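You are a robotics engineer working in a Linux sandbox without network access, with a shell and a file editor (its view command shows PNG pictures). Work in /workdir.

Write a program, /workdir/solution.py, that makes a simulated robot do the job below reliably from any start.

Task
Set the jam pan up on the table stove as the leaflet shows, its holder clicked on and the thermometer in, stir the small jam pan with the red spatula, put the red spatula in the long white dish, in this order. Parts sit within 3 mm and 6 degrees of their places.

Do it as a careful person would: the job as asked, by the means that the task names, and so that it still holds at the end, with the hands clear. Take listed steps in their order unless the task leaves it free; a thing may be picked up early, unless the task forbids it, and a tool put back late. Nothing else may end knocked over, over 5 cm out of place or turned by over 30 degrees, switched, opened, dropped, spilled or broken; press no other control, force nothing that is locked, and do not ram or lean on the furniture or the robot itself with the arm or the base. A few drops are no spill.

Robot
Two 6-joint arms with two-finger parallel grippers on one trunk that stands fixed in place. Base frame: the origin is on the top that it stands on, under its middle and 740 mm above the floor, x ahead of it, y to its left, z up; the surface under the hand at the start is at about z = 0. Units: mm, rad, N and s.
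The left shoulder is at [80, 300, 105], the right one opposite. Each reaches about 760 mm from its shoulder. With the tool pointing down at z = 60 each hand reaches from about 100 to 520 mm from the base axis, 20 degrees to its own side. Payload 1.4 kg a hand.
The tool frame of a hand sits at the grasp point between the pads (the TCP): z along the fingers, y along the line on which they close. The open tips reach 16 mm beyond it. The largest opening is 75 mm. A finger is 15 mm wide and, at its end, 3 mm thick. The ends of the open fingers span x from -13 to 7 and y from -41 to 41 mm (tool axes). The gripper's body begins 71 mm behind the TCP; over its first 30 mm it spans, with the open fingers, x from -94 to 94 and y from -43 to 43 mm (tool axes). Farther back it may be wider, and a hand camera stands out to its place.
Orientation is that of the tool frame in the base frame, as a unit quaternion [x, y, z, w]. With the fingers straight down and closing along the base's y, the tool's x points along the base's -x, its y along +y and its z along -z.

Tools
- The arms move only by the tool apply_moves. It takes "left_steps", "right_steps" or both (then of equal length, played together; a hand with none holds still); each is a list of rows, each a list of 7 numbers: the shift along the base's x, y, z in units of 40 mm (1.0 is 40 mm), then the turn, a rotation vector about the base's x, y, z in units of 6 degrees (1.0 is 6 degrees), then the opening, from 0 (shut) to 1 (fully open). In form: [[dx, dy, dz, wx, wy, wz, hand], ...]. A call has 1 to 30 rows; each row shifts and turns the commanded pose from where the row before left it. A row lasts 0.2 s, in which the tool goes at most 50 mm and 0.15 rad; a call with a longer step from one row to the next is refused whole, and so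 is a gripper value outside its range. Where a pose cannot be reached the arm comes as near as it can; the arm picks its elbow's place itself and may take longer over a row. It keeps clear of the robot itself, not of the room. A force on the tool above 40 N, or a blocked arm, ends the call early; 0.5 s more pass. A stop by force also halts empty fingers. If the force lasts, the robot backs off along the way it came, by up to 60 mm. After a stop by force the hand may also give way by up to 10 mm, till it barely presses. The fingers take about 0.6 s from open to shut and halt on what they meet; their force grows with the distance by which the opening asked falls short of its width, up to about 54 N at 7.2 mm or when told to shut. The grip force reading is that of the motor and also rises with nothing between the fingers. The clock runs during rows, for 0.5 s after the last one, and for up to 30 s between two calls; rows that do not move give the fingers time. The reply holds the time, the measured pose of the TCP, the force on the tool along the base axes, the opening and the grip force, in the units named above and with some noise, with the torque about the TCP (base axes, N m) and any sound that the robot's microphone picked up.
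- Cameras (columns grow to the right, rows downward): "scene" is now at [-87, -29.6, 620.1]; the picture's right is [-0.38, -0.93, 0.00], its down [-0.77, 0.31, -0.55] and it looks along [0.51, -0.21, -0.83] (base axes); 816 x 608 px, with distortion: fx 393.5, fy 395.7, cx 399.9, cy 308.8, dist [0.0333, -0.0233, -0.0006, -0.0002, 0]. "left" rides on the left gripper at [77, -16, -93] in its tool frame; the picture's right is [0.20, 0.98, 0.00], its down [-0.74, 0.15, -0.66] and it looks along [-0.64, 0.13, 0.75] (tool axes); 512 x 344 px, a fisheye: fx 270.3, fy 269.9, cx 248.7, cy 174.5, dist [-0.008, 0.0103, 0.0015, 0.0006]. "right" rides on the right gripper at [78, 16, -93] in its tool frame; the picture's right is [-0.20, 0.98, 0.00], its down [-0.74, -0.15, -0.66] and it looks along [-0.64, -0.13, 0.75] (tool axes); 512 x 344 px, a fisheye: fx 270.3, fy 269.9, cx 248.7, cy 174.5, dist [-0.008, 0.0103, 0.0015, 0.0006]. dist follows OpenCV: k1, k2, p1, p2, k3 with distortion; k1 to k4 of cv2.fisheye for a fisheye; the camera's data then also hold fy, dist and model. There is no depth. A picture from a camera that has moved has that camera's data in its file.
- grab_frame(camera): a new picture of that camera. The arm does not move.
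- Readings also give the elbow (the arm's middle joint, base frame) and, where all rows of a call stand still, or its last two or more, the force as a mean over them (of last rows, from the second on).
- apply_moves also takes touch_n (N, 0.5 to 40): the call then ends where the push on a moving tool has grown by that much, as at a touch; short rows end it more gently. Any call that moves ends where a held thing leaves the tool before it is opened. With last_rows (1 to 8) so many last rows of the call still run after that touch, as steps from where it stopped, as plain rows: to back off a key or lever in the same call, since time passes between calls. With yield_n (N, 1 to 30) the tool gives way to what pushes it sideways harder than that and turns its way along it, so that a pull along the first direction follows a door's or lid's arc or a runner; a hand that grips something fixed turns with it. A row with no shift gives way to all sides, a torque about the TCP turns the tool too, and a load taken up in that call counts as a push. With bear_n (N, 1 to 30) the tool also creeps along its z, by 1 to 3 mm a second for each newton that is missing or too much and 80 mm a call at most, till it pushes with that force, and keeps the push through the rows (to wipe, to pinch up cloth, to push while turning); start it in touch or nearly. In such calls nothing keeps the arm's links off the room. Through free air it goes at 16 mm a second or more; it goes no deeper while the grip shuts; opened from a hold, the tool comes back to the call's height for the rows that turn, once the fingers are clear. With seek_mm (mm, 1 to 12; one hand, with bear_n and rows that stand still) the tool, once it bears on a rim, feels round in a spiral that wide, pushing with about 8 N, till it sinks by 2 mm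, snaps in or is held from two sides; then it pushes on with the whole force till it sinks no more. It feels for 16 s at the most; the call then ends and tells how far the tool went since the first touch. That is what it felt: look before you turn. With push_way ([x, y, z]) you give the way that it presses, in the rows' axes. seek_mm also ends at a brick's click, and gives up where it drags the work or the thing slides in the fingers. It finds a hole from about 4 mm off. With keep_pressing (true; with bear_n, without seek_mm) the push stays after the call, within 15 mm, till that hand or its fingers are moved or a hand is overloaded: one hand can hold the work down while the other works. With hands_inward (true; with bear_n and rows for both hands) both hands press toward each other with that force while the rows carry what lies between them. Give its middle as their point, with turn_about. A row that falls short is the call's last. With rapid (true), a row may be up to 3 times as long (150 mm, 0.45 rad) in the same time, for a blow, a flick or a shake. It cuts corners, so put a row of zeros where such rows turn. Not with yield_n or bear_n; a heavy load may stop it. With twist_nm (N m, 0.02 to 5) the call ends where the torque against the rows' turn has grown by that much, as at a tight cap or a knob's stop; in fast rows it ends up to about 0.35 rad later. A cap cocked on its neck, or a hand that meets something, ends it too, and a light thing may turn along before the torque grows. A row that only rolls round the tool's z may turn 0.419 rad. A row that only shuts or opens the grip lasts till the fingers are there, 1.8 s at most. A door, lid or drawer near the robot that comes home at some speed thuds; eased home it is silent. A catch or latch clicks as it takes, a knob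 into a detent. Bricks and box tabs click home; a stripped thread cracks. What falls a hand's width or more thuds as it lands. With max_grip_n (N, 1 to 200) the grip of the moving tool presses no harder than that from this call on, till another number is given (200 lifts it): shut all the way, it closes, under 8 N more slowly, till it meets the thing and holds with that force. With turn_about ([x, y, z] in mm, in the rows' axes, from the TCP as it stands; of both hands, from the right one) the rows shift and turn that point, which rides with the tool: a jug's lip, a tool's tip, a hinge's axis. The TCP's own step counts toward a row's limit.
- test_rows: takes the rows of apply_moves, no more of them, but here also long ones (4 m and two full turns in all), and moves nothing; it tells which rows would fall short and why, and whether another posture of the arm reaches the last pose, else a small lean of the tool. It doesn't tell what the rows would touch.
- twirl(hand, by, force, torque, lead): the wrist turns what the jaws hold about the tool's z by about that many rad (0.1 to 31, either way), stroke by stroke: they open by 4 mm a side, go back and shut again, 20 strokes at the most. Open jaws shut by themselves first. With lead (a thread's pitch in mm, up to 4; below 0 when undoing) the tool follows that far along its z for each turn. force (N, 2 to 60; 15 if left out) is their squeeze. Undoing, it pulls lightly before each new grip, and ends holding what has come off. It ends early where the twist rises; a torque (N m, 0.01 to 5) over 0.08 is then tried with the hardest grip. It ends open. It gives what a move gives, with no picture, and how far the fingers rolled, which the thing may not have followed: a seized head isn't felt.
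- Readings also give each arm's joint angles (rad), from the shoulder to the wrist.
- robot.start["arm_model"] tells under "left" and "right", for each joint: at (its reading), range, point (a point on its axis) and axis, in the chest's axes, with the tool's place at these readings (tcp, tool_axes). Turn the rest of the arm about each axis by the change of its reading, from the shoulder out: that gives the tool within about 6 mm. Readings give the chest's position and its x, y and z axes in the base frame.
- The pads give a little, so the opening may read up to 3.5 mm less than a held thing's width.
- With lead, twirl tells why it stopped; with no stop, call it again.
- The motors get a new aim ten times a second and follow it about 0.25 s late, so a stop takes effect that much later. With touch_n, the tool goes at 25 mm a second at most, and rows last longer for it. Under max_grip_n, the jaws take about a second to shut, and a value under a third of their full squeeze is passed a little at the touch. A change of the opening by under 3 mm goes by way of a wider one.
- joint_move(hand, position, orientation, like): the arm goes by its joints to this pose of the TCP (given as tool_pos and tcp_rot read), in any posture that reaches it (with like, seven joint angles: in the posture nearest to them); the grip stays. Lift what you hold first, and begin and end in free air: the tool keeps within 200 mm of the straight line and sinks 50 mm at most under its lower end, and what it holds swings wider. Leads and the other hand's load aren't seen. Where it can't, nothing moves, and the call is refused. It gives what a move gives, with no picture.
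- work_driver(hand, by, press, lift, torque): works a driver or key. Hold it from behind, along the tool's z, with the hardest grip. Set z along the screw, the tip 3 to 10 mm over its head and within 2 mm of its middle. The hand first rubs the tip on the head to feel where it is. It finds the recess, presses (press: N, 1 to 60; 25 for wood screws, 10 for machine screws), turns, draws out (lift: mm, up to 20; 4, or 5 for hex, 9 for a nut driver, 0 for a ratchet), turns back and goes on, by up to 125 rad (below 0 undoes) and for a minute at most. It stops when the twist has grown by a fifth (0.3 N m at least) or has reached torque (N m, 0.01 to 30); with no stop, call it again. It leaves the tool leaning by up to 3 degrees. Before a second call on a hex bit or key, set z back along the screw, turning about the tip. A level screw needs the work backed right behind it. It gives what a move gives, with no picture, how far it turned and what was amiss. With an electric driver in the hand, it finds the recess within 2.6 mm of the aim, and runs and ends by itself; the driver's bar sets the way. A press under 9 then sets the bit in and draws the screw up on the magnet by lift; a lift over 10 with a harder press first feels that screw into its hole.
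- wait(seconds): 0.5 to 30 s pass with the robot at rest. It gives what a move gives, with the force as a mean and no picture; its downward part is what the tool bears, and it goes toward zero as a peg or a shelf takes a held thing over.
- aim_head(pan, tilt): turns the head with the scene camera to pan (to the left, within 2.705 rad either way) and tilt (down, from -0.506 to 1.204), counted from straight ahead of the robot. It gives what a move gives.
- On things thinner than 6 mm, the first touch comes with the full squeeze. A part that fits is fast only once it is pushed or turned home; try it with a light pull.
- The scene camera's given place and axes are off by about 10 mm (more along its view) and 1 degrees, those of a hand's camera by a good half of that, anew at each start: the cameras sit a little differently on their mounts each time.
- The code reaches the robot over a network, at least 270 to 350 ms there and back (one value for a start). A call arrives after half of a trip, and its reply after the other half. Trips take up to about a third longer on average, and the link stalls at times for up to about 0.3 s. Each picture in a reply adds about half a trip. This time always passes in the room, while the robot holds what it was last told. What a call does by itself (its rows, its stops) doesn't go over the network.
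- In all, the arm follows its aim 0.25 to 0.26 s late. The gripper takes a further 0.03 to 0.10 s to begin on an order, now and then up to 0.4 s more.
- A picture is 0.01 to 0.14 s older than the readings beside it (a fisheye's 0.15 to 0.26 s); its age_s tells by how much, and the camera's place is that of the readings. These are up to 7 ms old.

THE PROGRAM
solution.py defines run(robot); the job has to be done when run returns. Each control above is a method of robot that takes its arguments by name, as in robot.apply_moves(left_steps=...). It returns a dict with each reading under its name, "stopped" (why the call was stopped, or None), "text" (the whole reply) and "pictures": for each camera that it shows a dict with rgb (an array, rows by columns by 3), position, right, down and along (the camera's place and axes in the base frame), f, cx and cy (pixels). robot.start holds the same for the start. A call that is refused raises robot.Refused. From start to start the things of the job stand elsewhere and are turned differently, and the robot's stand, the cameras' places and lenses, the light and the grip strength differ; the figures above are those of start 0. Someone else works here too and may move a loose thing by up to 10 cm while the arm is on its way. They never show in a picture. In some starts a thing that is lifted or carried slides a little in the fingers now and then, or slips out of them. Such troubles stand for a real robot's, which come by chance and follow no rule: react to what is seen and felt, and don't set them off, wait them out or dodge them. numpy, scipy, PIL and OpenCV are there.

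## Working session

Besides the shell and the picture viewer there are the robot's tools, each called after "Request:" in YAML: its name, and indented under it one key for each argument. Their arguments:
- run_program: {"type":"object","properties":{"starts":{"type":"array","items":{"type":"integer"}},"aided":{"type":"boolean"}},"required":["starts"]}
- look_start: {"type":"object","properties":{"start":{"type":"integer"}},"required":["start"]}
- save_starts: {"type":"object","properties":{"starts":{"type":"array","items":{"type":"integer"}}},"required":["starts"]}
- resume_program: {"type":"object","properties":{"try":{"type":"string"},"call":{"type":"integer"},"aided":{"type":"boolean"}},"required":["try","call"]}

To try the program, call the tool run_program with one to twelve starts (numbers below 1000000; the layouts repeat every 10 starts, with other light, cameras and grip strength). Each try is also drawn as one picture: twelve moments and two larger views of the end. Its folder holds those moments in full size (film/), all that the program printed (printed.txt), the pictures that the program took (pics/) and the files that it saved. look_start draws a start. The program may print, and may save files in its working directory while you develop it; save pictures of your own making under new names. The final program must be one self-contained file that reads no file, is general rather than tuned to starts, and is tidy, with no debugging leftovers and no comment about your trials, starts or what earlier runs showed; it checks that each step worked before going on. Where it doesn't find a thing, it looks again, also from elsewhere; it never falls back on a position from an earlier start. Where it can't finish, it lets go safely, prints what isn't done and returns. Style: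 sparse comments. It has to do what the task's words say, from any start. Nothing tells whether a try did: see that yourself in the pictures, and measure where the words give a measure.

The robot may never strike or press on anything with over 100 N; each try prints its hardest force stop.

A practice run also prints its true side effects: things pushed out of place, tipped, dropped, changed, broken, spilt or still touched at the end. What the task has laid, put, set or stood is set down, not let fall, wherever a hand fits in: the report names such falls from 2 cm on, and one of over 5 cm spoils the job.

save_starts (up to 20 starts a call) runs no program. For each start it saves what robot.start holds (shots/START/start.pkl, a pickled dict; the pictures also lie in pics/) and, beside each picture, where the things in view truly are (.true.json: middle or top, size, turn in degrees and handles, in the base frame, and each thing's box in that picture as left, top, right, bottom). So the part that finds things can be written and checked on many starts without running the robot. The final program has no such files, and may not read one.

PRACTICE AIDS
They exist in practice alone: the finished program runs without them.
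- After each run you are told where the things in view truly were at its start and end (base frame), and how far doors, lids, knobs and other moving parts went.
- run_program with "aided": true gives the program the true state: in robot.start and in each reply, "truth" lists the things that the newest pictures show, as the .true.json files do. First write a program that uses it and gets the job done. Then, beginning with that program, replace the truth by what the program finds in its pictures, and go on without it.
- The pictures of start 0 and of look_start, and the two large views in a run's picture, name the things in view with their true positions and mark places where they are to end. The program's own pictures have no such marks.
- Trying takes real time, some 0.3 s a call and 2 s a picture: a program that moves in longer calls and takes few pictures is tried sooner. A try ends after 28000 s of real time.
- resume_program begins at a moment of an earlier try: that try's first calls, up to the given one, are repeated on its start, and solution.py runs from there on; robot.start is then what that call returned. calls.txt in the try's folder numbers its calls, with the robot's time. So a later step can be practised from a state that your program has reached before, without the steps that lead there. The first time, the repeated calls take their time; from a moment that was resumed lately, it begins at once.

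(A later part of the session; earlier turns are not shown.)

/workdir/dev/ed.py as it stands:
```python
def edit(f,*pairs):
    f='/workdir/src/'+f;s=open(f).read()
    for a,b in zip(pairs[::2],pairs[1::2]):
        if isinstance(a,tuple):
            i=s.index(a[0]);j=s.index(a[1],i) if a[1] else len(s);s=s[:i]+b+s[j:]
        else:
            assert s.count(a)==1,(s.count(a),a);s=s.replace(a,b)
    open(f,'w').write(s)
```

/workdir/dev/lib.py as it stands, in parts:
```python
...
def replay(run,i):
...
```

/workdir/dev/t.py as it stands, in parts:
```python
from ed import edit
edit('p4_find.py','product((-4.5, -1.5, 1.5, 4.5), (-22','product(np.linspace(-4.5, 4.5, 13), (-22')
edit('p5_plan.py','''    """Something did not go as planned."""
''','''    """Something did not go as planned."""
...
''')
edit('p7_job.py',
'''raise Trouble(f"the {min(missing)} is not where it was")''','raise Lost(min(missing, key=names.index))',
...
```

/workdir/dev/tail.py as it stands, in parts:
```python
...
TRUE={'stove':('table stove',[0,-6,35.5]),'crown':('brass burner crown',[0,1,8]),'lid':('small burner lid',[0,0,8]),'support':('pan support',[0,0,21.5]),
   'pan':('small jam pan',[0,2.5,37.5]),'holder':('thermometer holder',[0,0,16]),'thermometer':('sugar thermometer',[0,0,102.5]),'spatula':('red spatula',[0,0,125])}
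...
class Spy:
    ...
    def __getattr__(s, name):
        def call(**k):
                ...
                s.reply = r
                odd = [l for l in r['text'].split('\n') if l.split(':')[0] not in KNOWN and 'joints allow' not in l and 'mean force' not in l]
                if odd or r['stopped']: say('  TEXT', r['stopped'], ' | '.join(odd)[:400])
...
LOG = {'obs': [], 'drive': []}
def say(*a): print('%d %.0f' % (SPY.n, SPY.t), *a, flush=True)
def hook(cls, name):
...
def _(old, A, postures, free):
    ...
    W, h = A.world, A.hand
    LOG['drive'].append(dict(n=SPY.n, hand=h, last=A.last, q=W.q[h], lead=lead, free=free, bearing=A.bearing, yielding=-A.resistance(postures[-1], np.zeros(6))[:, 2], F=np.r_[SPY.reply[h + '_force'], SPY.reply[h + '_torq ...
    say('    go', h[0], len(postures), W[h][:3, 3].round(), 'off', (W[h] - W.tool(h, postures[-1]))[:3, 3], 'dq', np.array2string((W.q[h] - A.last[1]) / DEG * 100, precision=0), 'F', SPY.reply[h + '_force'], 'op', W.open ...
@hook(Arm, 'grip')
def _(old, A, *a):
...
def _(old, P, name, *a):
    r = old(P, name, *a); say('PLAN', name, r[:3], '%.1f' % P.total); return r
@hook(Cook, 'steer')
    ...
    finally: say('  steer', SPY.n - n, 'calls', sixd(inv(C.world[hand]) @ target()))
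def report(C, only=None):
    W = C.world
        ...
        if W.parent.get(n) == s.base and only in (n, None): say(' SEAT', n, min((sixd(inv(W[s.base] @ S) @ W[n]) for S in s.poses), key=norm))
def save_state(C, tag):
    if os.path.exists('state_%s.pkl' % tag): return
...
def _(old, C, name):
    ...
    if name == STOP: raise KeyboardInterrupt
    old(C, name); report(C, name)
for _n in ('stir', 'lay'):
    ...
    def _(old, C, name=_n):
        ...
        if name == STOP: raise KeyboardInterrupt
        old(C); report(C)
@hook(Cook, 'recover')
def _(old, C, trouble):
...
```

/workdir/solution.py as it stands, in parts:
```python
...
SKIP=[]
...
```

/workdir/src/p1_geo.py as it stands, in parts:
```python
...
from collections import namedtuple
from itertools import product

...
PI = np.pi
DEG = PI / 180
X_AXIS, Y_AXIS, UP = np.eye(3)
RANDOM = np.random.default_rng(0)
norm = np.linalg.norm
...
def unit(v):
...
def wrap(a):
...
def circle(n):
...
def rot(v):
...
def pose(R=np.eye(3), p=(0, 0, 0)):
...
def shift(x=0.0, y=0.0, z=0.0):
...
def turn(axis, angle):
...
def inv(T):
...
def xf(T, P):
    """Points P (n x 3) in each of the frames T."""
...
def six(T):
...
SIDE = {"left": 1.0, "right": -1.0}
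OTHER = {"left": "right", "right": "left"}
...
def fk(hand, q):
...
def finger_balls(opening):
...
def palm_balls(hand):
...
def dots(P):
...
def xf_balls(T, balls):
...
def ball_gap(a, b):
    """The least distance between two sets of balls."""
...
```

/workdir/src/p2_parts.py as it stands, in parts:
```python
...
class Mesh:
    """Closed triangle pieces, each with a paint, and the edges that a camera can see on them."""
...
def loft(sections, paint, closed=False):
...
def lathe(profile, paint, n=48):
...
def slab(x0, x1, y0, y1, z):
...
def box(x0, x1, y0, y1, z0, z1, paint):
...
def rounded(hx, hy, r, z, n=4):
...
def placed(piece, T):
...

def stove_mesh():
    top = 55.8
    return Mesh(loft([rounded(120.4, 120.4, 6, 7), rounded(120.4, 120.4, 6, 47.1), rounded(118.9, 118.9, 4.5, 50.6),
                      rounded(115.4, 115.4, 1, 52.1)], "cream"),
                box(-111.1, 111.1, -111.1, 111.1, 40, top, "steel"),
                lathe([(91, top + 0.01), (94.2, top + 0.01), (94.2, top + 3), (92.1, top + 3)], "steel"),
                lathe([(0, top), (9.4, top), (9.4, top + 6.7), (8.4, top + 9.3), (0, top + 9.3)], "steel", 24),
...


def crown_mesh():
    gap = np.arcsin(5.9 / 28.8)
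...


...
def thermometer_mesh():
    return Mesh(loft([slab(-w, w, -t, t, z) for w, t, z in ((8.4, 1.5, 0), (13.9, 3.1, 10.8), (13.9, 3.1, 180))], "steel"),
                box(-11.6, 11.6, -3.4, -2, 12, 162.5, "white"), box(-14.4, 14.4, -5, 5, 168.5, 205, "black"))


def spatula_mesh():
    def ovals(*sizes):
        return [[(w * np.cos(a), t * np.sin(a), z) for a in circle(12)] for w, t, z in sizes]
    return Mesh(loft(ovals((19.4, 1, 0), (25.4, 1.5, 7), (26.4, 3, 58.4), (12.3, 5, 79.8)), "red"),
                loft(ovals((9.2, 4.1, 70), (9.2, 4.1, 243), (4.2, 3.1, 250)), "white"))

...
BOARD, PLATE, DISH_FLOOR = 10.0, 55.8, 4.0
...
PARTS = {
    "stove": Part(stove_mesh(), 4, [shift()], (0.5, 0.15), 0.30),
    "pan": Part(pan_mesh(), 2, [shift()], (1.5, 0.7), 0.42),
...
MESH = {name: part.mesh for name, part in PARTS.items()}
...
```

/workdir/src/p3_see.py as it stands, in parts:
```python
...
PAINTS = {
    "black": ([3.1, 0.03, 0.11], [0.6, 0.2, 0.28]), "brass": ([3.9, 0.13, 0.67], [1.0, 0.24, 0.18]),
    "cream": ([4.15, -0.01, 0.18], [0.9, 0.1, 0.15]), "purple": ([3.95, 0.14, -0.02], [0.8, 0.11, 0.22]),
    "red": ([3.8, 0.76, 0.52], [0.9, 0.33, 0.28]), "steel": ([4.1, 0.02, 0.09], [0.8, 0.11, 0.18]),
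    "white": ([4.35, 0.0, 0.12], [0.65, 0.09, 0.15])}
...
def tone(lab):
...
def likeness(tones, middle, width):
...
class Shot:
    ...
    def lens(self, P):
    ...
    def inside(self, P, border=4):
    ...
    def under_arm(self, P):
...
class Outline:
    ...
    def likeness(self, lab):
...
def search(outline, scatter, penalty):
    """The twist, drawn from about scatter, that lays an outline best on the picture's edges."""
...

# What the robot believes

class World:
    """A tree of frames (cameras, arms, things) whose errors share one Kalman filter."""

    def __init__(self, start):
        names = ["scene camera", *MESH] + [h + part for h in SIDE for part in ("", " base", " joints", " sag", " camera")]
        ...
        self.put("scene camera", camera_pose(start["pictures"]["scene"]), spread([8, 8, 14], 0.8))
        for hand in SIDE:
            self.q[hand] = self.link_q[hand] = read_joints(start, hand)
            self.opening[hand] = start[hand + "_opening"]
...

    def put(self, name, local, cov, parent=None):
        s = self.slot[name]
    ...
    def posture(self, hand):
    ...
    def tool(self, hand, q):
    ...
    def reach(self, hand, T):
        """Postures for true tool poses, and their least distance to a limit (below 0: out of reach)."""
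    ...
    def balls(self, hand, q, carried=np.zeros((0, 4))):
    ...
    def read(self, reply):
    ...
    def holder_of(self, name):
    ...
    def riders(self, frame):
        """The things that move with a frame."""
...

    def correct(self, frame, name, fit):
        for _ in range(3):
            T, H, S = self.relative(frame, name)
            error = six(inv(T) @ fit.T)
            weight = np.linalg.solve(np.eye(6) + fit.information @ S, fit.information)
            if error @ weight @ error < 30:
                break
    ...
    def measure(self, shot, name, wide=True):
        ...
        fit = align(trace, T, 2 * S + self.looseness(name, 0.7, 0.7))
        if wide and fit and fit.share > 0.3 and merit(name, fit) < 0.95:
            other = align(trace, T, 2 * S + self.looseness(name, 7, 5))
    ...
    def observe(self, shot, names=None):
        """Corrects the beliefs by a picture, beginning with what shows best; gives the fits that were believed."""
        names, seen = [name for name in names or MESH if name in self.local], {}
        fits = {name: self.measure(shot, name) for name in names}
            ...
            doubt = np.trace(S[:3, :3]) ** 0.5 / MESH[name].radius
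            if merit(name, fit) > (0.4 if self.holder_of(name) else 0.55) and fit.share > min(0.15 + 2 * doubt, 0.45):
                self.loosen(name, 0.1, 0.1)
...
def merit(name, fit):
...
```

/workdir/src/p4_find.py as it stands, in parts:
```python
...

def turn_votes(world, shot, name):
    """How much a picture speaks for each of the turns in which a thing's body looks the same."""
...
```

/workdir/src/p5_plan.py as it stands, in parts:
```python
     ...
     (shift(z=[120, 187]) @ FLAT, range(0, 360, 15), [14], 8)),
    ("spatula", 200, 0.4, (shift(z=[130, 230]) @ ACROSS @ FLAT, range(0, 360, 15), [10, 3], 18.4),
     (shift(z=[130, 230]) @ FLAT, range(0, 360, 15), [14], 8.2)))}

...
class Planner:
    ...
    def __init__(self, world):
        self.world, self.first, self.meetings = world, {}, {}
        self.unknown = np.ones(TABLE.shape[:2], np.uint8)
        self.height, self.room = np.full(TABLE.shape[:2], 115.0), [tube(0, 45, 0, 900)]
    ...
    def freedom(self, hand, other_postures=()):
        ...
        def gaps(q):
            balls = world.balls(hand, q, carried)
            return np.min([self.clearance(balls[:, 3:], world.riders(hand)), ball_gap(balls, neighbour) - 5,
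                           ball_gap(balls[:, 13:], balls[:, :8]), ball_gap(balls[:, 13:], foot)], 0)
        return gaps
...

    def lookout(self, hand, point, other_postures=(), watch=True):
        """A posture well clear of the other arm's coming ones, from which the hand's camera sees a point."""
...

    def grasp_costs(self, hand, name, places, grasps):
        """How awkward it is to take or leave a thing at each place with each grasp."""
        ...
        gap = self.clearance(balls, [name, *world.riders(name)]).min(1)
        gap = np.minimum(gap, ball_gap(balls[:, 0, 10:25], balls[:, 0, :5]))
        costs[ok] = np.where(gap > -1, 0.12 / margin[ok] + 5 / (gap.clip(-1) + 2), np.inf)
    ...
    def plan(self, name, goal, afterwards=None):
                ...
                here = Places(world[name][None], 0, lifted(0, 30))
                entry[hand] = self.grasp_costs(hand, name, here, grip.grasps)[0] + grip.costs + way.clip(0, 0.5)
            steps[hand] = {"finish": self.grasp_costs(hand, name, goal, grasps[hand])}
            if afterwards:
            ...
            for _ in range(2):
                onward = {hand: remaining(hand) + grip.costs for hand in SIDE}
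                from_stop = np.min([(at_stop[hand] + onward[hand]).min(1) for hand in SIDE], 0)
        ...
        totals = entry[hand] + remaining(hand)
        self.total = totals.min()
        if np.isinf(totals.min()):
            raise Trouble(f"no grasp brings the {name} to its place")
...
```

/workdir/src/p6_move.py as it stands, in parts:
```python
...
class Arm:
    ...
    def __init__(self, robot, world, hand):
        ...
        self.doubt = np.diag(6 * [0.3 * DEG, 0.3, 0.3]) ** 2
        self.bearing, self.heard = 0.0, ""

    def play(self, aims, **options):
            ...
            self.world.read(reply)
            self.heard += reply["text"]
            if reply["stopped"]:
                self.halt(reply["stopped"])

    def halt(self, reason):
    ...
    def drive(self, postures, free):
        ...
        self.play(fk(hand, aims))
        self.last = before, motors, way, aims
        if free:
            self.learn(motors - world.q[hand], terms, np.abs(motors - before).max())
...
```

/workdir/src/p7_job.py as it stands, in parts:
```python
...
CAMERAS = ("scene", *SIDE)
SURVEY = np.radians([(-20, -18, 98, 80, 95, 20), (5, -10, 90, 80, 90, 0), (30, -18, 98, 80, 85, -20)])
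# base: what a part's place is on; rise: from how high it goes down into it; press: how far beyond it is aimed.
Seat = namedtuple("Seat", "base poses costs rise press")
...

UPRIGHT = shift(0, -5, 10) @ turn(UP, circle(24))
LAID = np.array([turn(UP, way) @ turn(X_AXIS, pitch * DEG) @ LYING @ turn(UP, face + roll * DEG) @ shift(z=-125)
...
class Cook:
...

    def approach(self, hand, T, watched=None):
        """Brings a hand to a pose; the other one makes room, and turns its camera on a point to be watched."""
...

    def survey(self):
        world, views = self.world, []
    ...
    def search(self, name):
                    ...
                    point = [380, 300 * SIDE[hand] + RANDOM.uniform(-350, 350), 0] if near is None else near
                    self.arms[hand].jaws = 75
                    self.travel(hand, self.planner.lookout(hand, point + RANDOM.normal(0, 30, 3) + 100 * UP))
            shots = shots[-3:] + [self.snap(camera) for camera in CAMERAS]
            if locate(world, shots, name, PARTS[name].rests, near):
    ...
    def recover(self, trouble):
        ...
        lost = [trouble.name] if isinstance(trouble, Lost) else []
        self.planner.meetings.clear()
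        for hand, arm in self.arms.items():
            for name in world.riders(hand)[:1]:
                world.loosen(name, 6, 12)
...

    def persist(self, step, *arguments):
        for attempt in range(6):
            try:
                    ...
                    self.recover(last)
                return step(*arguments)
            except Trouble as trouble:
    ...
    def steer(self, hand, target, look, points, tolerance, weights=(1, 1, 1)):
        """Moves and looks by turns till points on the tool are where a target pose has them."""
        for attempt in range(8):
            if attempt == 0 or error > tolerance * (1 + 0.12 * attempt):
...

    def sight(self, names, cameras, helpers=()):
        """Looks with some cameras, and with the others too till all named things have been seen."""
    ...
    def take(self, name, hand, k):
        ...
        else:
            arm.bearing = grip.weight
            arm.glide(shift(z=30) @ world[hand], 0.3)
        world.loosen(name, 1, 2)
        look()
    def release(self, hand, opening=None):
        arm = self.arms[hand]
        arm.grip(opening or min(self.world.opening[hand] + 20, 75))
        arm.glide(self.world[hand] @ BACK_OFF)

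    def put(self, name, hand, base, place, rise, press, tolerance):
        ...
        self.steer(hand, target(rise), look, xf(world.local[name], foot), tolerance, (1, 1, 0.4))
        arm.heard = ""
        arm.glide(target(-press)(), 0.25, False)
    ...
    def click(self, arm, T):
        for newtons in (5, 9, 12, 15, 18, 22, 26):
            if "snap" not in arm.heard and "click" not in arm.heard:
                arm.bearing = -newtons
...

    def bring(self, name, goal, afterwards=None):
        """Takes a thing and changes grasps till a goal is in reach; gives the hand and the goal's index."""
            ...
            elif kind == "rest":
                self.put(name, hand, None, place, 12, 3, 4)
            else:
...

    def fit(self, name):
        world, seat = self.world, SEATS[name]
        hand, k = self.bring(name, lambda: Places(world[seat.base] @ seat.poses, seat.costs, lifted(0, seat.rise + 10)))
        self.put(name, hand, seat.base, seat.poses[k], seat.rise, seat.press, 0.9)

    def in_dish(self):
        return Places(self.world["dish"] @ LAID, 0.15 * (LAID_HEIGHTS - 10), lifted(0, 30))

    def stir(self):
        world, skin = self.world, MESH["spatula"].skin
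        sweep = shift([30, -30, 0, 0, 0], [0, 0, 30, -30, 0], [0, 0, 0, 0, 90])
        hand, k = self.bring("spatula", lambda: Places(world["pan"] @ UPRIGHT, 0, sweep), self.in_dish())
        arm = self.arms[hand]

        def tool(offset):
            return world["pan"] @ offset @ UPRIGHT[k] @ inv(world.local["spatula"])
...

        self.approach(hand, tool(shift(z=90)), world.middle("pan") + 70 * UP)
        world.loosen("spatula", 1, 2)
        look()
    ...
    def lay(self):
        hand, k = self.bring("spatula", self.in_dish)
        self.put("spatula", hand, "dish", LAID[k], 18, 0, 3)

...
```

View /workdir/tmp/a.png

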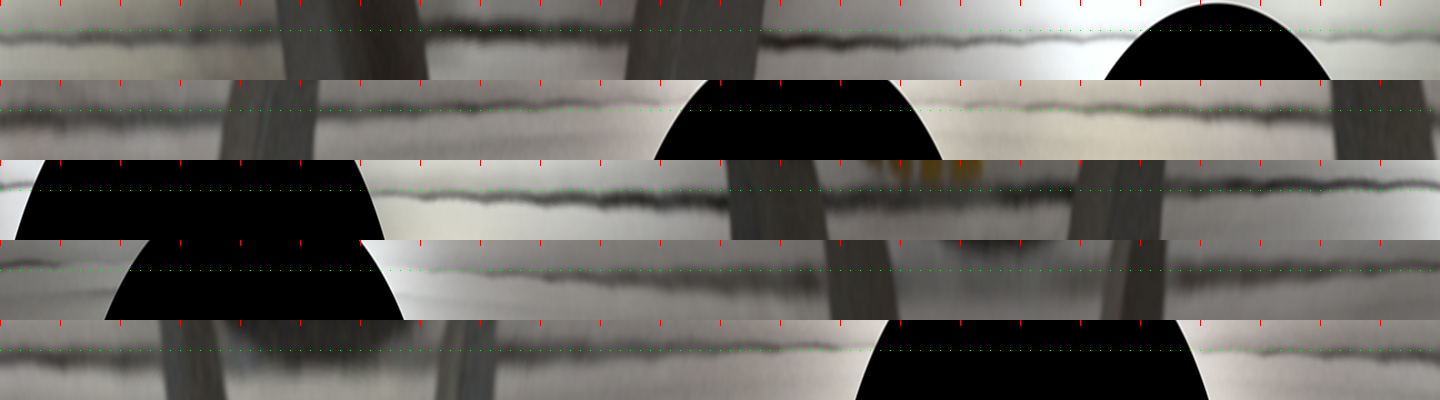

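```bash
cd /workdir/dev; cat > c.py <<'E'
from lib import *
import lib,inspect
src=open('/workdir/src/p2_parts.py').read();src=src[src.index('def stove_mesh'):src.index('def crown_mesh')]
old='lathe([(91, top + 0.01), (94.2, top + 0.01), (94.2, top + 3), (92.1, top + 3)], "steel")'
V=[]
for r,ii in (('011_start1',(16,20,34)),('011_start4',(13,15,24)),('011_start0',(18,22,30))):
  for i in ii: V.append(replay(r,i)[:2])
def ev(new):
  exec(src.replace(old,new),vars(lib));MESH['stove']=lib.stove_mesh()
  out=[]
  for W,sh in V:
    fs=[W.measure(sh,'stove',False) for _ in range(2)];out.append(max(f.score for f in fs))
  return np.array(out)
s=ev(old);print('old',s.mean(),s)
for r0,w,h in [(r,w,h) for r in (88,89,90) for w,h in ((1.5,3),(2.5,3),(1.5,2),(2.5,4))]:
  s=ev(f'lathe([({r0}, top), ({r0+w}, top + {h}), ({r0+w/2+.1}, top + {h/2})], "steel", 32)');print(r0,w,h,'%.3f'%s.mean(),s)
E
time python c.py
```

```text
old 0.4367960968495501 [0.4  0.41 0.47 0.44 0.41 0.44 0.44 0.45 0.47]
88 1.5 3 0.511 [0.53 0.42 0.53 0.57 0.5  0.52 0.53 0.54 0.46]
88 2.5 3 0.491 [0.5  0.39 0.5  0.53 0.47 0.51 0.51 0.54 0.48]
88 1.5 2 0.489 [0.52 0.42 0.46 0.55 0.48 0.49 0.52 0.52 0.45]
88 2.5 4 0.464 [0.47 0.38 0.48 0.5  0.45 0.47 0.49 0.49 0.47]
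89 1.5 3 0.537 [0.57 0.45 0.52 0.59 0.54 0.55 0.56 0.56 0.49]
89 2.5 3 0.483 [0.5  0.39 0.47 0.51 0.46 0.49 0.52 0.52 0.49]
89 1.5 2 0.536 [0.58 0.44 0.54 0.6  0.54 0.56 0.56 0.55 0.45]
89 2.5 4 0.456 [0.46 0.36 0.47 0.48 0.44 0.46 0.48 0.49 0.46]
90 1.5 3 0.485 [0.49 0.42 0.5  0.5  0.46 0.48 0.5  0.5  0.51]
90 2.5 3 0.452 [0.41 0.39 0.49 0.47 0.44 0.48 0.46 0.46 0.47]
90 1.5 2 0.502 [0.52 0.45 0.5  0.52 0.49 0.51 0.53 0.51 0.49]
90 2.5 4 0.442 [0.44 0.36 0.48 0.45 0.45 0.46 0.46 0.44 0.43]
real	0m8.330s
user	0m8.029s
sys	0m0.198s
```

```bash
cd /workdir/dev; cat > c.py <<'E'
from lib import *
V=[]
for r,ii in (('011_start1',(16,18,20,32,34)),('011_start4',(13,15,22,24)),('011_start0',(18,20,22,30))):
  for i in ii: V.append(replay(r,i)[:2])
top=55.8
def mesh(r0,w,h,pl,b,zt,ph):
  return Mesh(loft([rounded(b, b, 6, 7), rounded(b, b, 6, zt-5), rounded(b-1.5, b-1.5, 4.5, zt-1.5),
                      rounded(b-5, b-5, 1, zt)], "cream"),
                box(-pl, pl, -pl, pl, 40, top, "steel"),
                placed(lathe([(r0, top), (r0+w, top + h), (r0+w/2+.1, top + h/2)], "steel", 32),turn(UP,ph*DEG)),
                lathe([(0, top), (9.4, top), (9.4, top + 6.7), (8.4, top + 9.3), (0, top + 9.3)], "steel", 24),
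                placed(lathe([(0, top), (2.2, top), (2.2, 68.5), (1, 72.5), (0, 72.5)], "white", 10), shift(0, -24.9)),
                placed(lathe([(0, 0), (13, 0), (12.6, 11), (0, 11)], "black", 20),
                       shift(72.5, -120.5, 29) @ turn(X_AXIS, PI / 2)))
def ev(x):
  MESH['stove']=mesh(*x);out=[]
  for W,sh in V:
    fs=[W.measure(sh,'stove',False) for _ in range(2)];out.append(max(f.score if f else 0 for f in fs))
  return np.mean(out)
x=np.array([89,1.2,2.5,111.1,120.4,52.1,0]);st=np.array([.4,.4,.5,.5,.5,1,5.6]);best=ev(x)
for it in range(4):
  for k in range(7):
    for s in (1,-1):
      y=x.copy();y[k]+=s*st[k];e=ev(y)
      if e>best+.002: x,best=y,e;break
  print(x,best);st*=.8
E
time python c.py
```

```text
[ 89.    1.2   3.  110.6 120.9  52.1  -5.6] 0.5193711165284164
[ 89.    1.2   3.  110.6 120.9  52.1  -5.6] 0.5193711165284164
[ 89.    1.2   3.  110.6 120.9  52.1  -5.6] 0.5193711165284164
[ 89.    1.2   3.  110.6 120.9  52.1  -5.6] 0.5193711165284164
real	0m37.237s
user	0m36.915s
sys	0m0.185s
```

```bash
cd /workdir/dev; grep -h -B4 'snap' ../runs/011_start[14]/printed.txt | sed 's/  */ /g' | cut -c1-150; cat > e.py <<'E'
from ed import edit
edit('p2_parts.py',
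('    return Mesh(loft([rounded(120.4, 120.4, 6, 7)','                lathe([(0, top), (9.4, top)'),
'''    body = [rounded(120.6 - inset, 120.6 - inset, 6 - inset, z) for inset, z in ((0, 7), (0, 47.1), (1.5, 50.6), (5, 52.1))]
    return Mesh(loft(body, "cream"), box(-110.6, 110.6, -110.6, 110.6, 40, top, "steel"),
                placed(lathe([(89, top), (90.2, top + 3), (89.7, top + 1.5)], "steel", 32), turn(UP, PI / 32)),
''',
('    return Mesh(loft([slab(-w, w, -t, t, z) for w, t, z in ((8.4','\n\ndef spatula_mesh'),
'''    blade = [slab(-w, w, -t, t, z) for w, t, z in ((8.4, 1.5, 0), (14, 3.3, 10.8), (14, 3.3, 180))]
    return Mesh(loft(blade, "steel"), box(-11.6, 11.6, -3.6, 3.6, 12, 162.5, "white"),
                box(-14.6, 14.6, -5.5, 5.5, 168.5, 205, "black"))
''',
'(9.2, 4.1, 70), (9.2, 4.1, 243)','(9.8, 4.3, 70), (9.8, 4.3, 243)',
'(0.5, 0.15), 0.30)','(0.5, 0.15), 0.32)')
edit('p3_see.py',
'''    def correct(self, frame, name, fit):
        for _ in range(3):
''','''    def correct(self, frame, name, fit):
        ray = np.r_[MESH[name].middle - inv(fit.T)[:3, 3], 0, 0, 0] * RANGE_ERROR
        pull = fit.information @ ray
        information = fit.information - np.outer(pull, pull) / (1 + ray @ pull)
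        for _ in range(3):
''',
'np.eye(6) + fit.information @ S, fit.information)','np.eye(6) + information @ S, information)',
'''# What the robot believes

''','''# What the robot believes

RANGE_ERROR = 0.015


''',
'''        if wide and fit and fit.share > 0.3 and merit(name, fit) < 0.95:''',
'''        snug = self.holder_of(name) and MESH[name].radius < 50
        if wide and not snug and fit and fit.share > 0.3 and merit(name, fit) < 0.95:''',
'''            if merit(name, fit) > (0.4 if self.holder_of(name) else 0.55) and fit.share > min(0.15 + 2 * doubt, 0.45):''',
'''            least, share = (0.4, 0.25) if self.holder_of(name) else (0.55, 0.45)
            if merit(name, fit) > least and fit.share > min(0.15 + 2 * doubt, share):''')
edit('p4_find.py',
'''def turn_votes(''','''def red_in_dish(world, shot):
    """How many square millimetres of the dish's inside show red."""
    spots = np.array(list(product(range(-135, 136, 5), range(-40, 41, 5), [8])))
    Q = xf(world.relative(shot.camera, "dish")[0], spots)
    colours = cv2.remap(shot.lab, np.float32(shot.lens(Q))[None], None, cv2.INTER_LINEAR)[0]
    return 25 * np.sum((likeness(tone(colours), *PAINTS["red"]) > 0.4) & shot.inside(Q) & ~shot.under_arm(Q))


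def turn_votes(''')
edit('p5_plan.py',
'''        self.world, self.first, self.meetings = world, {}, {}
''','''        self.world, self.first, self.meetings, self.variety = world, {}, {}, 0.0
''',
'''ball_gap(balls, neighbour) - 5,
                           ball_gap(balls[:, 13:], balls[:, :8]), ball_gap''','''ball_gap(balls, neighbour) - 22,
                           ball_gap(balls[:, 13:], balls[:, :8]) - 8, ball_gap''',
('    def lookout(','    def grasp_costs('),
'''    def refuge(self, hand, other_postures=()):
        """A folded posture well clear of the things and of the other arm's coming postures."""
        q = self.within_limits(hand, np.radians(RANDOM.normal([-15, -25, 95, 70, 90, 0], [35, 18, 18, 15, 15, 20], (250, 6))))
        gaps = self.freedom(hand, other_postures)(q)
        return q[np.argmin(norm(q - self.world.posture(hand), axis=1) - gaps.clip(None, 45) / 5)]

    def lookout(self, hand, point, across=np.zeros(3), least=170):
        """A free posture from which the hand's camera sees a point, and how it lies along the direction across."""
        world, other, count = self.world, OTHER[hand], 8000
        rays = unit(RANDOM.normal(size=(count, 3)) * [1, 1, 0.4] - 0.8 * UP)
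        distance = least + 500 * RANDOM.random(count) ** 2
        right = unit(np.cross(RANDOM.normal(size=(count, 3)) + 2 * UP, rays))
        cameras = pose(np.stack([right, np.cross(rays, right), rays], -1), point - distance[:, None] * rays)
        q, margin = world.reach(hand, cameras @ turn(X_AXIS, -0.3) @ inv(world.local[hand + " camera"]))
        costs = (distance / 100 + 0.3 * norm(q - world.posture(hand), axis=1) + 6 * (rays @ across) ** 2
                 + 4 * (rays[:, 2] + 0.6) ** 2)
        best = np.flatnonzero(margin > 0.1)
        best = best[np.argsort(costs[best])]
        gaps, screen = self.freedom(hand), world.balls(other, world.posture(other))
        for k in np.array_split(best, len(best) // 30 + 1):
            sight = dots(np.linspace(point - 60 * rays[k], cameras[k, :3, 3], 12, axis=1))
            clear = np.minimum(ball_gap(sight, screen) - 15, self.clearance(sight, [*world.riders(other), "thermometer"]))
            free = (gaps(q[k]) > 30) & (clear > 5)
            if free.any():
                return q[k[free.argmax()]]
        return self.refuge(hand)

''',
'ball_gap(balls[:, 0, 10:25], balls[:, 0, :5]))','ball_gap(balls[:, 0, 10:25], balls[:, 0, :5]) - 8)',
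'''grip.grasps)[0] + grip.costs + way.clip(0, 0.5)
''','''grip.grasps)[0] + choice + way.clip(0, 0.5)
''',
'''        for hand in SIDE:
            entry[hand] = np.full''','''        choice = grip.costs + self.variety * RANDOM.random(len(grip.costs))
        for rider in world.riders(name):
            body = xf_balls(inv(world[rider]) @ world[name] @ grip.grasps, np.r_[palm_balls("left"), finger_balls(grip.opening)])
            choice[(gap_to(rider, body[..., :3]) - body[..., 3]).min(1) < 10] = np.inf
        for hand in SIDE:
            entry[hand] = np.full''',
'remaining(hand) + grip.costs for hand','remaining(hand) + choice for hand',
'        self.total = totals.min()\n','',
'[10, 3], 18.4)','[10, 3], 19.6)','[14], 8.2)','[14], 8.6)')
edit('p6_move.py',
'''            if reply["stopped"]:
                self.halt(reply["stopped"])
''','''            if "out of reach" in reply["text"] and not reply["stopped"]:
                self.reset_aim()
                self.halt("a pose is out of its reach")
            if reply["stopped"]:
                self.halt(reply["stopped"])

    def reset_aim(self):
        T = fk(self.hand, self.world.q[self.hand])
        with suppress(self.robot.Refused):
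            self.world.read(self.robot.joint_move(hand=self.hand, position=T[:3, 3].tolist(),
                                                  orientation=Rotation.from_matrix(T[:3, :3]).as_quat().tolist()))
''',
'        self.last = before, motors, way, aims\n','')
edit('p1_geo.py','from itertools','from contextlib import suppress\nfrom functools import partial\nfrom itertools')
E
python e.py; grep -h 'out of reach' ../runs/011_start0/printed.txt | head -3 | cut -c1-420; grep -h -A1 -B1 'grip .*(0' ../runs/011_start[14]/printed.txt | grep grip | sed 's/  */ /g'
```

```text
191 329 steer 2 calls [-0.1 0.7 -0.3 -0.4 -0.1 -0.4]
192 332 go l 5 [255. -17. 198.] off [-1.5 1.1 16.6] dq [ -2. -216. -61. 8. 7. 41.] F [-0.9, 3.3, 3.9] op 35.4
193 334 go l 2 [255. -23. 193.] off [-1.4 -5.1 11.9] dq [ 1. -126. -14. -133. -185. 19.] F [-1.3, 1.9, 6.7] op 35.4
194 336 go l 2 [256. -24. 192.] off [-1.2 -5.4 10.8] dq [ 2. -102. -25. -129. -156. 16.] F [-0.9, 0.9, 8.4] op 35.4
195 337 TEXT None heard: snap
--
140 254 steer 8 calls [ 0.4 0.8 0.8 -0.2 0.1 0.1]
141 258 go r 5 [ 470. -221. 184.] off [-1. -1.1 2.8] dq [ -4. -17. -44. 59. 32. -5.] F [0.9, 0.9, 1.7] op 35.3
142 259 go r 1 [ 471. -220. 181.] off [ 0.2 -0.8 0.9] dq [-10. -29. 12. -19. 24. -6.] F [-0.8, 0.0, 5.7] op 35.3
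143 261 go r 1 [ 470. -220. 181.] off [-0. -0.8 1. ] dq [ 9. -7. -12. 12. 34. -5.] F [-2.0, -0.8, 7.4] op 35.3
144 263 TEXT None heard: snap
76 158   TEXT None right hand out of reach, approached as far as the arm can: row 11 (row 11: the arm would meet the other arm; short by 25.0 mm and 0.07 rad)
79 162   TEXT None right hand out of reach, approached as far as the arm can: row 2 (row 2: the arm would meet the other arm; short by 17.0 mm and 0.052 rad)
82 167   TEXT None right hand out of reach, approached as far as the arm can: row 2 (row 2: the arm would meet the other arm; short by 19.0 mm and 0.052 rad)
30 75 grip right (0, 30) 56.7 26.3
66 130 grip right (0, 25) 52.4 26.4
102 183 grip left (0, 200) 5.7 52.8
122 218 grip left (0, 200) 4.6 52.7
161 280 grip right (0, 200) 35.4 52.8
185 319 grip left (0, 200) 35.4 53.0
208 361 grip right (0, 25) 27.5 25.9
224 387 grip left (0, 25) 29.7 25.7
225 389 grip right (47.5,) 47.5 0.1
275 462 grip right (0, 200) 19.4 52.8
24 69 grip right (0, 30) 55.6 31.4
49 107 grip right (0, 25) 52.5 20.9
69 142 grip right (0, 200) 5.6 52.8
94 184 grip right (0, 200) 4.5 53.1
128 237 grip right (0, 200) 35.3 52.9
158 287 grip right (0, 25) 27.6 26.3
182 324 grip left (0, 25) 7.3 41.1
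183 326 grip right (47.6,) 47.6 0.0
230 400 grip right (0, 200) 19.2 53.2
```

```bash
cd /workdir/dev; cat > e.py <<'E'
from ed import edit
edit('p7_job.py',
('# base: what a part','UPRIGHT ='),
'''# base: what a part's place is on; rise: from how high it goes down into it; press: how far beyond it is aimed;
# aim: how near it has to be before that; play: how much higher it may come to rest.
Seat = namedtuple("Seat", "base poses rise press aim play")
SEATS = {
    "crown": Seat("stove", lifted(PLATE), 21, 2, 0.9, 3.5),
    "lid": Seat("crown", shift(z=10.2) @ turn(UP, circle(24)), 11, 1.5, 0.9, 3.5),
    "support": Seat("stove", shift(z=PLATE) @ turn(UP, circle(4) + PI / 4), 8, 2, 0.9, 3.5),
    "pan": Seat("stove", lifted(PLATE + 35.4), 11, 3, 0.9, 3.5),
    "holder": Seat("pan", shift(0, 71.3) @ lifted(58.7), 20, 2, 0.7, 7),
    "thermometer": Seat("holder", shift(0, -6.35, -54.7) @ turn(UP, circle(2)), 90, 1, 1.1, 5)}
''',
('    def approach(','    def survey('),
'''    def approach(self, hand, T):
        """Brings a hand to a pose; the other one makes room."""
        world, planner, other = self.world, self.planner, OTHER[hand]
        q = planner.within_limits(hand, world.reach(hand, T)[0])
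        way = np.linspace(world.posture(hand), q, 7)[1:]
        if not world.riders(other) and planner.freedom(other, way)(world.posture(other)[None])[0] < 25:
            self.travel(other, planner.refuge(other, way))
        self.travel(hand, q)

    def watch(self, hand, point, *options):
        """Turns an empty hand's camera on a point."""
        self.arms[hand].jaws = 75
        self.travel(hand, self.planner.lookout(hand, point, *options))

''',
'''                    self.arms[hand].jaws = 75
                    self.travel(hand, self.planner.lookout(hand, point + RANDOM.normal(0, 30, 3) + 100 * UP))
''','''                    self.watch(hand, point + RANDOM.normal(0, 30, 3) + 100 * UP)
''',
'''        self.planner.meetings.clear()
''','''        self.planner.meetings.clear()
        self.planner.variety += 0.7
''',
'''    def persist(self, step, *arguments):
        for attempt''','''    def persist(self, step):
        self.planner.variety = 0.0
        for attempt''',
'step(*arguments)','step()',
('        for attempt in range(8):','    def sight('),
'''        def error():
            return apart(self.world[hand], target(), points, weights)

        for attempt in range(5):
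            for trial in range(4):
                if error() > 4:
                    self.arms[hand].glide(target())
                elif error() > tolerance * (0.85 + 0.15 * (attempt + trial)):
                    self.arms[hand].nudge(target())
            look()
            if error() < tolerance * (1.25 + 0.2 * attempt):
                return
        raise Trouble(f"the {hand} hand does not settle")

''',
'''            arm.bearing = grip.weight
            arm.glide(shift(z=30) @ world[hand], 0.3)
''','''            lifts = lifted(*range(30, 130, 10))
            room = self.planner.clearance(xf_balls(lifts @ world[name], dots(MESH[name].skin)), world.riders(hand))
            arm.bearing = grip.weight
            arm.glide(lifts[np.argmax(room > 8)] @ world[hand], 0.3)
''',
('    def put(','    def bring('),
'''    def put(self, name, hand, seat, k):
        """Sets a held thing down at a place on a base; where it doesn't go in, lifts it and aims anew."""
        world, arm, other, base, place = self.world, self.arms[hand], OTHER[hand], seat.base, seat.poses[k]
        heights = xf(place, MESH[name].skin)[:, 2]
        foot = MESH[name].skin[heights < heights.min() + 12]
        watched = base and name in ("pan", "thermometer")

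        def look():
            if base == "dish":
                self.sight([base], [hand])
            else:
                world.loosen(name, 0.2, 0.2)
                self.sight([name, base or name], CAMERAS if watched else [hand], LANDMARKS if base else [])

        def target(height, offset=(0, 0)):
            return shift(*offset, height) @ world[base] @ place @ inv(world.local[name])

        def lower(height, offset):
            arm.glide(target(height, offset), 0.25, False)
            world.loosen(name, 1, 0.5)
            look()
            return self.misfit(name, world[base] @ place)[2] < max(height, 0) + seat.play

        self.approach(hand, target(seat.rise + 15))
        world.loosen(name, 1, 1)
        for axis in (0, 1) if watched else [None]:
            if watched:
                self.watch(other, xf(world[base] @ place, foot).mean(0) + seat.rise * UP, world[base][:3, axis],
                           230 if name == "pan" else 170)
            look()
        for offset in (0, 0), *RANDOM.normal(0, 0.7, (3, 2)):
            self.steer(hand, partial(target, seat.rise, offset), look, xf(world.local[name], foot), seat.aim, (1, 1, 0.4))
            arm.heard = ""
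            if (seat.rise < 30 or lower(seat.rise - 22, offset)) and lower(-seat.press, offset):
                break
        else:
            arm.glide(shift(z=seat.rise) @ world[hand], free=False)
            raise Trouble(f"the {name} does not go down into its place")
        if base == "pan":
            self.click(arm, target(-seat.press))
        world.attach(name, base, 0.7, 1)
        self.release(hand)
        look()

    def click(self, arm, T):
        """Presses harder and harder till the holder snaps on."""
        for newtons in (5, 8, 11, 13, 15, 18, 21, 25):
            if "snap" not in arm.heard and "click" not in arm.heard:
                arm.bearing = -newtons
                arm.glide(T, free=False)
        arm.bearing = 0
        arm.glide(self.world[arm.hand], free=False)
        self.clicked = "snap" in arm.heard or "click" in arm.heard
        if not self.clicked:
            raise Trouble("the holder does not click on")

    def misfit(self, name, place):
        """How far a thing's middle is from that of its place, and how it is turned against it, in the base's axes."""
        return np.r_[self.world.middle(name) - xf(place, MESH[name].middle)[0], six(self.world[name] @ inv(place))[3:]]

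    def seated(self, name):
        seat = SEATS[name]
        if self.world.parent[name] != seat.base:
            return False
        error = min((self.misfit(name, place) for place in self.world[seat.base] @ seat.poses), key=lambda e: norm(e[3:]))
        loose = 2 if name in ("holder", "thermometer") else 1
        return norm(error[:3] * [1, 1, 0.6]) < 2.1 * loose and norm(error[3:5 + (name != "lid")]) < 4.5 * DEG * loose

    def inspect(self, name):
        """Measures a seated part from two sides."""
        world = self.world
        hand = min(SIDE, key=lambda hand: norm(world[hand][:3, 3] - world.middle(name)))
        world.loosen(name, 1, 1)
        for axis in (0, 1):
            self.watch(hand, world.middle(name), world["stove"][:3, axis], 130 + MESH[name].radius)
            self.sight([name, SEATS[name].base], CAMERAS, LANDMARKS)

''',
'self.put(name, hand, None, place, 12, 3, 4)','self.put(name, hand, Seat(None, [place], 12, 3, 4, 12), 0)',
('    def fit(','    def in_dish('),
'''    def fit(self, name):
        world, seat = self.world, SEATS[name]
        if not self.seated(name):
            hand, k = self.bring(name, lambda: Places(world[seat.base] @ seat.poses, 0, lifted(0, seat.rise + 10)))
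            self.put(name, hand, seat, k)
        if not self.seated(name):
            self.inspect(name)
        if not self.seated(name):
            raise Trouble(f"the {name} does not sit right")

    def check_pan(self):
        self.inspect("pan")
        self.fit("pan")

''',
'''        self.approach(hand, tool(shift(z=90)), world.middle("pan") + 70 * UP)
''','''        self.approach(hand, tool(shift(z=90)))
        self.watch(OTHER[hand], world.middle("pan") + 70 * UP)
''',
('        self.put("spatula", hand, "dish"',None),
'''        self.put("spatula", hand, Seat("dish", LAID, 18, 0, 3, 10), k)

    def finish(self):
        """Checks that the spatula lies in the dish, and takes the hands away."""
        world = self.world
        hand = min(SIDE, key=lambda hand: norm(world[hand][:3, 3] - world.middle("dish")))
        self.watch(hand, world.middle("dish"), world["dish"][:3, 0], 260)
        if max(red_in_dish(world, self.snap(camera)) for camera in (hand, "scene")) < 1000:
            self.search("spatula")
            self.lay()
        for hand in SIDE:
            self.travel(hand, self.planner.refuge(hand))

    def let_go(self, hand):
        """Sets down what a hand holds: at a free place or where it lay at first, else on what is under it."""
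        world, planner = self.world, self.planner
        name = world.riders(hand)[0]
        places = Places(np.r_[[planner.first[name]], planner.table_stops(name).poses], 0, lifted(0, 30))
        costs = planner.grasp_costs(hand, name, places, inv(world.local[name])[None])
        if np.isfinite(costs.min()):
            with suppress(Trouble):
                self.put(name, hand, Seat(None, places.poses, 20, 2, 3, 20), costs.argmin())
        if world.riders(hand):
            steps = lifted(*range(0, -400, -4))
            room = planner.clearance(xf_balls(steps @ world[hand], planner.carried(hand)), world.riders(hand))
            self.arms[hand].glide(steps[np.argmax(room < 3)] @ world[hand], free=False)
            world.attach(name, None, 3, 3)
            self.release(hand)


def run(robot):
    cook = Cook(robot)
    steps = [("find the parts", cook.survey), *((f"seat the {name}", partial(cook.fit, name)) for name in SEATS),
             ("stir the jam", cook.stir), ("put the spatula in the dish", cook.lay), ("check the end state", cook.finish)]
    steps.insert(6, ("check the pan's place", cook.check_pan))
    for i, (_, step) in enumerate(steps):
        try:
            cook.persist(step)
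        except Trouble as trouble:
            for hand in SIDE:
                if cook.world.riders(hand):
                    with suppress(Trouble):
                        cook.let_go(hand)
            print(f"Stopped because {trouble}. Not done: {', '.join(words for words, _ in steps[i:])}.")
            return
    print("Done: the stove is set up, the jam is stirred and the spatula lies in the dish.")
''',
'''        arm = self.arms[hand]
        arm.grip(opening or''','''        arm = self.arms[hand]
        arm.bearing = 0
        arm.grip(opening or''',
'SURVEY = ','LANDMARKS = ("stove", "support", "pan")\nSURVEY = ',
'''        self.clicked = "snap" in arm.heard or "click" in arm.heard
        if not self.clicked:
''','''        if not arm.clicked:
''',
'''            if "snap" not in arm.heard and "click" not in arm.heard:''','''            if not arm.clicked:''',
'arm.heard = ""','arm.clicked = False')
edit('p6_move.py','self.bearing, self.heard = 0.0, ""','self.bearing, self.clicked = 0.0, False',
'self.heard += reply["text"]','self.clicked |= "snap" in reply["text"] or "click" in reply["text"]')
edit('p3_see.py','[name for name in names or MESH if name in self.local], {}','[name for name in dict.fromkeys(names or MESH) if name in self.local], {}')
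s=open('tail.py').read()
import re
a=s.index("    LOG['drive'].append");b=s.index("@hook(Arm, 'grip')")
s=s[:a]+"    say('    go', h[0], len(postures), W[h][:3, 3].round(), 'off', (W[h] - W.tool(h, postures[-1]))[:3, 3], 'F', np.round(SPY.reply[h + '_force']), 'op', W.opening[h])\n"+s[b:]
s=s.replace(", '%.1f' % P.total","").replace("and 'mean force' not in l","and 'mean force' not in l and 'stops so far' not in l")
s=s.replace("@hook(Cook, 'recover')","""def true_seat(n):
    b = SEATS[n].base
    if TRUE[n][0] not in SPY.truth: return ''
    A, B = SPY.truth[TRUE[n][0]], SPY.truth[TRUE[b][0]]
    d = rot([0, 0, -B['yaw'] * DEG]) @ (np.array(A['centre']) - B['centre'])
    return 'TRUE %s yaw %.0f tilt %.0f' % (d[:2] + TRUE[b][1][:2] - TRUE[n][1][:2] - SEATS[n].poses[0][:2, 3], wrap((A['yaw'] - B['yaw']) * DEG) / DEG, A['tilt']) + ' z %s' % A['foot_top_z']
@hook(Cook, 'seated')
def _(old, C, n):
    r = old(C, n); W, s = C.world, SEATS[n]
    if W.parent[n] == s.base:
        e = min((C.misfit(n, p) for p in W[s.base] @ s.poses), key=lambda e: norm(e[3:])); R = W[s.base][:3, :3]
        say(' SEATED', n, r, e[:3] @ R, e[3:] @ R / DEG, true_seat(n))
    return r
@hook(Cook, 'check_pan')
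def _(old, C):
    if 'holder' not in SKIP: old(C)
@hook(Cook, 'recover')""")
s=s.replace("old(C, name); report(C, name)","old(C, name)").replace("old(C); report(C)","old(C)")
a=s.index("def report(");b=s.index("def save_state");s=s[:a]+s[b:]
open('tail.py','w').write(s)
E
python e.py; cd ..; python dev/mk.py
```

```text
1888 lines
```

Request:
run_program:
  starts: [4,1,0]
  aided: true

```text
start 4: the program ran to its end; ended at 463 s after 260 calls; force stops 0; side effects: none; picture: runs/016_start4/film.png
truly, at the start (base frame, mm): table stove middle [383.0, -242.0, 36.0], turned -75.0 degrees; brass burner crown middle [363.0, -504.0, 18.0], turned -19.0 degrees; small burner lid middle [458.0, -503.0, 20.0], turned -179.0 degrees; pan support middle [253.0, 75.0, 32.0], turned 9.0 degrees; small jam pan middle [481.0, 85.0, 48.0], turned -90.0 degrees; sugar thermometer middle [372.0, -684.0, 28.0], turned -89.0 degrees; thermometer holder middle [255.0, -505.0, 40.0], turned -89.0 degrees; red spatula middle [364.0, -599.0, 28.0], turned -89.0 degrees; stove dish top [595.0, -630.0, 4.0], turned -90.0 degrees; blue t-shirt middle [353.0, 310.0, 32.0], its own corners (two of the hem, then the upper outer ends) [[350.0, 389.0, 1.0], [358.0, 317.0, 1.0], [256.0, 261.0, 1.0], [431.0, 365.0, 1.0]], the middle of its top edge [332.0, 226.0, 5.0], 20% lying open; tool board middle [374.0, -584.0, 20.0], turned -89.0 degrees; green jar cloth middle [628.0, 315.0, 15.0], its own corners [[594.0, 358.0, 3.0], [609.0, 224.0, 35.0], [683.0, 219.0, 10.0], [699.0, 363.0, 1.0]], 39% lying open; pan board middle [390.0, 60.0, 5.0], turned -90.0 degrees; checked tea towel middle [330.0, -828.0, 26.0], its own corners [[342.0, -760.0, 1.0], [235.0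, -794.0, 1.0], [270.0, -888.0, 1.0], [355.0, -780.0, 38.0]], 21% lying open
truly, at the end (base frame, mm): table stove middle [383.0, -242.0, 36.0], turned -75.0 degrees; pan support middle [391.0, -241.0, 78.0], turned -75.0 degrees; small jam pan middle [394.0, -241.0, 130.0], turned -74.0 degrees; sugar thermometer middle [450.0, -225.0, 199.0], turned -78.0 degrees; thermometer holder middle [456.0, -223.0, 167.0], turned -75.0 degrees; red spatula middle [597.0, -631.0, 9.0], turned -2.0 degrees; stove dish top [595.0, -630.0, 4.0], turned -90.0 degrees; pan board middle [390.0, 60.0, 5.0], turned -90.0 degrees; table stove leaflet middle [670.0, -255.0, 133.0], turned -90.0 degrees; tool board middle [374.0, -584.0, 20.0], turned -89.0 degrees; blue t-shirt middle [354.0, 310.0, 32.0], its own corners (two of the hem, then the upper outer ends) [[350.0, 389.0, 1.0], [358.0, 317.0, 1.0], [256.0, 261.0, 1.0], [431.0, 365.0, 1.0]], the middle of its top edge [332.0, 226.0, 5.0], 20% lying open

start 1: the program ran to its end; ended at 576 s after 351 calls; force stops 0; side effects: none; picture: runs/016_start1/film.png
truly, at the start (base frame, mm): table stove middle [273.0, 44.0, 36.0], turned 166.0 degrees; brass burner crown middle [347.0, -210.0, 18.0], turned -17.0 degrees; small burner lid middle [442.0, -206.0, 20.0], turned -177.0 degrees; pan support middle [257.0, 362.0, 32.0], turned 128.0 degrees; small jam pan middle [481.0, 385.0, 48.0], turned -90.0 degrees; sugar thermometer middle [362.0, -390.0, 28.0], turned -87.0 degrees; thermometer holder middle [239.0, -215.0, 40.0], turned -87.0 degrees; red spatula middle [351.0, -305.0, 28.0], turned -87.0 degrees; stove dish top [595.0, -330.0, 4.0], turned -90.0 degrees; tool board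 middle [360.0, -290.0, 20.0], turned -87.0 degrees; pan board middle [390.0, 360.0, 5.0], turned -90.0 degrees; long white dish middle [595.0, -330.0, 8.0], turned -90.0 degrees; checked tea towel middle [330.0, -528.0, 26.0], its own corners [[342.0, -460.0, 1.0], [235.0, -494.0, 1.0], [270.0, -588.0, 1.0], [355.0, -480.0, 38.0]], 21% lying open; blue t-shirt middle [354.0, 610.0, 32.0], its own corners (two of the hem, then the upper outer ends) [[350.0, 689.0, 1.0], [358.0, 617.0, 1.0], [256.0, 561.0, 1.0], [431.0, 665.0, 1.0]], the middle of its top edge [332.0, 526.0, 5.0], 20% lying open; table stove leaflet middle [670.0, 45.0, 133.0], turned -90.0 degrees; green jar cloth middle [628.0, 615.0, 15.0], its own corners [[594.0, 658.0, 3.0], [609.0, 524.0, 35.0], [683.0, 519.0, 10.0], [699.0, 663.0, 1.0]], 39% lying open
truly, at the end (base frame, mm): table stove middle [273.0, 44.0, 36.0], turned 166.0 degrees; brass burner crown middle [272.0, 39.0, 64.0], turned 166.0 degrees; pan support middle [272.0, 38.0, 78.0], turned 76.0 degrees; small jam pan middle [273.0, 33.0, 130.0], turned 166.0 degrees; sugar thermometer middle [259.0, -24.0, 199.0], turned -15.0 degrees; thermometer holder middle [258.0, -29.0, 167.0], turned 165.0 degrees; red spatula middle [599.0, -328.0, 9.0], turned -1.0 degrees; stove dish top [595.0, -330.0, 4.0], turned -90.0 degrees; tool board middle [360.0, -290.0, 20.0], turned -87.0 degrees; long white dish middle [595.0, -330.0, 8.0], turned -90.0 degrees; table stove leaflet middle [670.0, 45.0, 133.0], turned -90.0 degrees; checked tea towel middle [330.0, -528.0, 26.0], its own corners [[342.0, -460.0, 1.0], [235.0, -494.0, 1.0], [270.0, -588.0, 1.0], [355.0, -480.0, 38.0]], 21% lying open

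start 0: the program ran to its end; ended at 674 s after 378 calls; force stops 0; side effects: none; picture: runs/016_start0/film.png
truly, at the start (base frame, mm): table stove middle [329.0, -255.0, 36.0], turned 99.0 degrees; brass burner crown middle [354.0, -507.0, 18.0], turned -18.0 degrees; small burner lid middle [449.0, -503.0, 20.0], turned -178.0 degrees; pan support middle [218.0, 33.0, 32.0], turned -51.0 degrees; small jam pan middle [471.0, 72.0, 48.0], turned -91.0 degrees; sugar thermometer middle [368.0, -687.0, 28.0], turned -88.0 degrees; thermometer holder middle [246.0, -511.0, 40.0], turned -88.0 degrees; red spatula middle [358.0, -602.0, 28.0], turned -88.0 degrees; stove dish top [595.0, -630.0, 4.0], turned -90.0 degrees; blue t-shirt middle [354.0, 310.0, 32.0], its own corners (two of the hem, then the upper outer ends) [[350.0, 389.0, 1.0], [358.0, 317.0, 1.0], [256.0, 261.0, 1.0], [431.0, 365.0, 1.0]], the middle of its top edge [332.0, 226.0, 5.0], 20% lying open; tool board middle [367.0, -587.0, 20.0], turned -88.0 degrees; green jar cloth middle [628.0, 315.0, 15.0], its own corners [[594.0, 358.0, 3.0], [609.0, 224.0, 35.0], [683.0, 219.0, 10.0], [699.0, 363.0, 1.0]], 39% lying open; pan board middle [379.0, 49.0, 5.0], turned -91.0 degrees; checked tea towel middle [330.0, -828.0, 26.0], its own corners [[342.0, -760.0, 1.0], [235.0, -794.0, 1.0], [270.0, -888.0, 1.0], [355.0, -780.0, 38.0]], 21% lying open
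truly, at the end (base frame, mm): table stove middle [329.0, -255.0, 36.0], turned 99.0 degrees; pan support middle [322.0, -256.0, 78.0], turned -81.0 degrees; small jam pan middle [319.0, -256.0, 130.0], turned 100.0 degrees; sugar thermometer middle [373.0, -687.0, 28.0], turned -87.0 degrees; thermometer holder middle [255.0, -267.0, 167.0], turned 100.0 degrees; red spatula middle [358.0, -602.0, 28.0], turned -88.0 degrees; stove dish top [595.0, -630.0, 4.0], turned -90.0 degrees; tool board middle [367.0, -587.0, 20.0], turned -88.0 degrees; checked tea towel middle [330.0, -828.0, 26.0], its own corners [[342.0, -760.0, 1.0], [235.0, -794.0, 1.0], [270.0, -888.0, 1.0], [355.0, -780.0, 38.0]], 21% lying open; blue t-shirt middle [354.0, 310.0, 32.0], its own corners (two of the hem, then the upper outer ends) [[350.0, 389.0, 1.0], [358.0, 317.0, 1.0], [256.0, 261.0, 1.0], [431.0, 365.0, 1.0]], the middle of its top edge [332.0, 226.0, 5.0], 20% lying open; long white dish middle [595.0, -630.0, 8.0], turned -90.0 degrees; pan board middle [379.0, 49.0, 5.0], turned -91.0 degrees; green jar cloth middle [628.0, 315.0, 15.0], its own corners [[594.0, 358.0, 3.0], [609.0, 224.0, 35.0], [683.0, 219.0, 10.0], [699.0, 363.0, 1.0]], 39% lying open
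```

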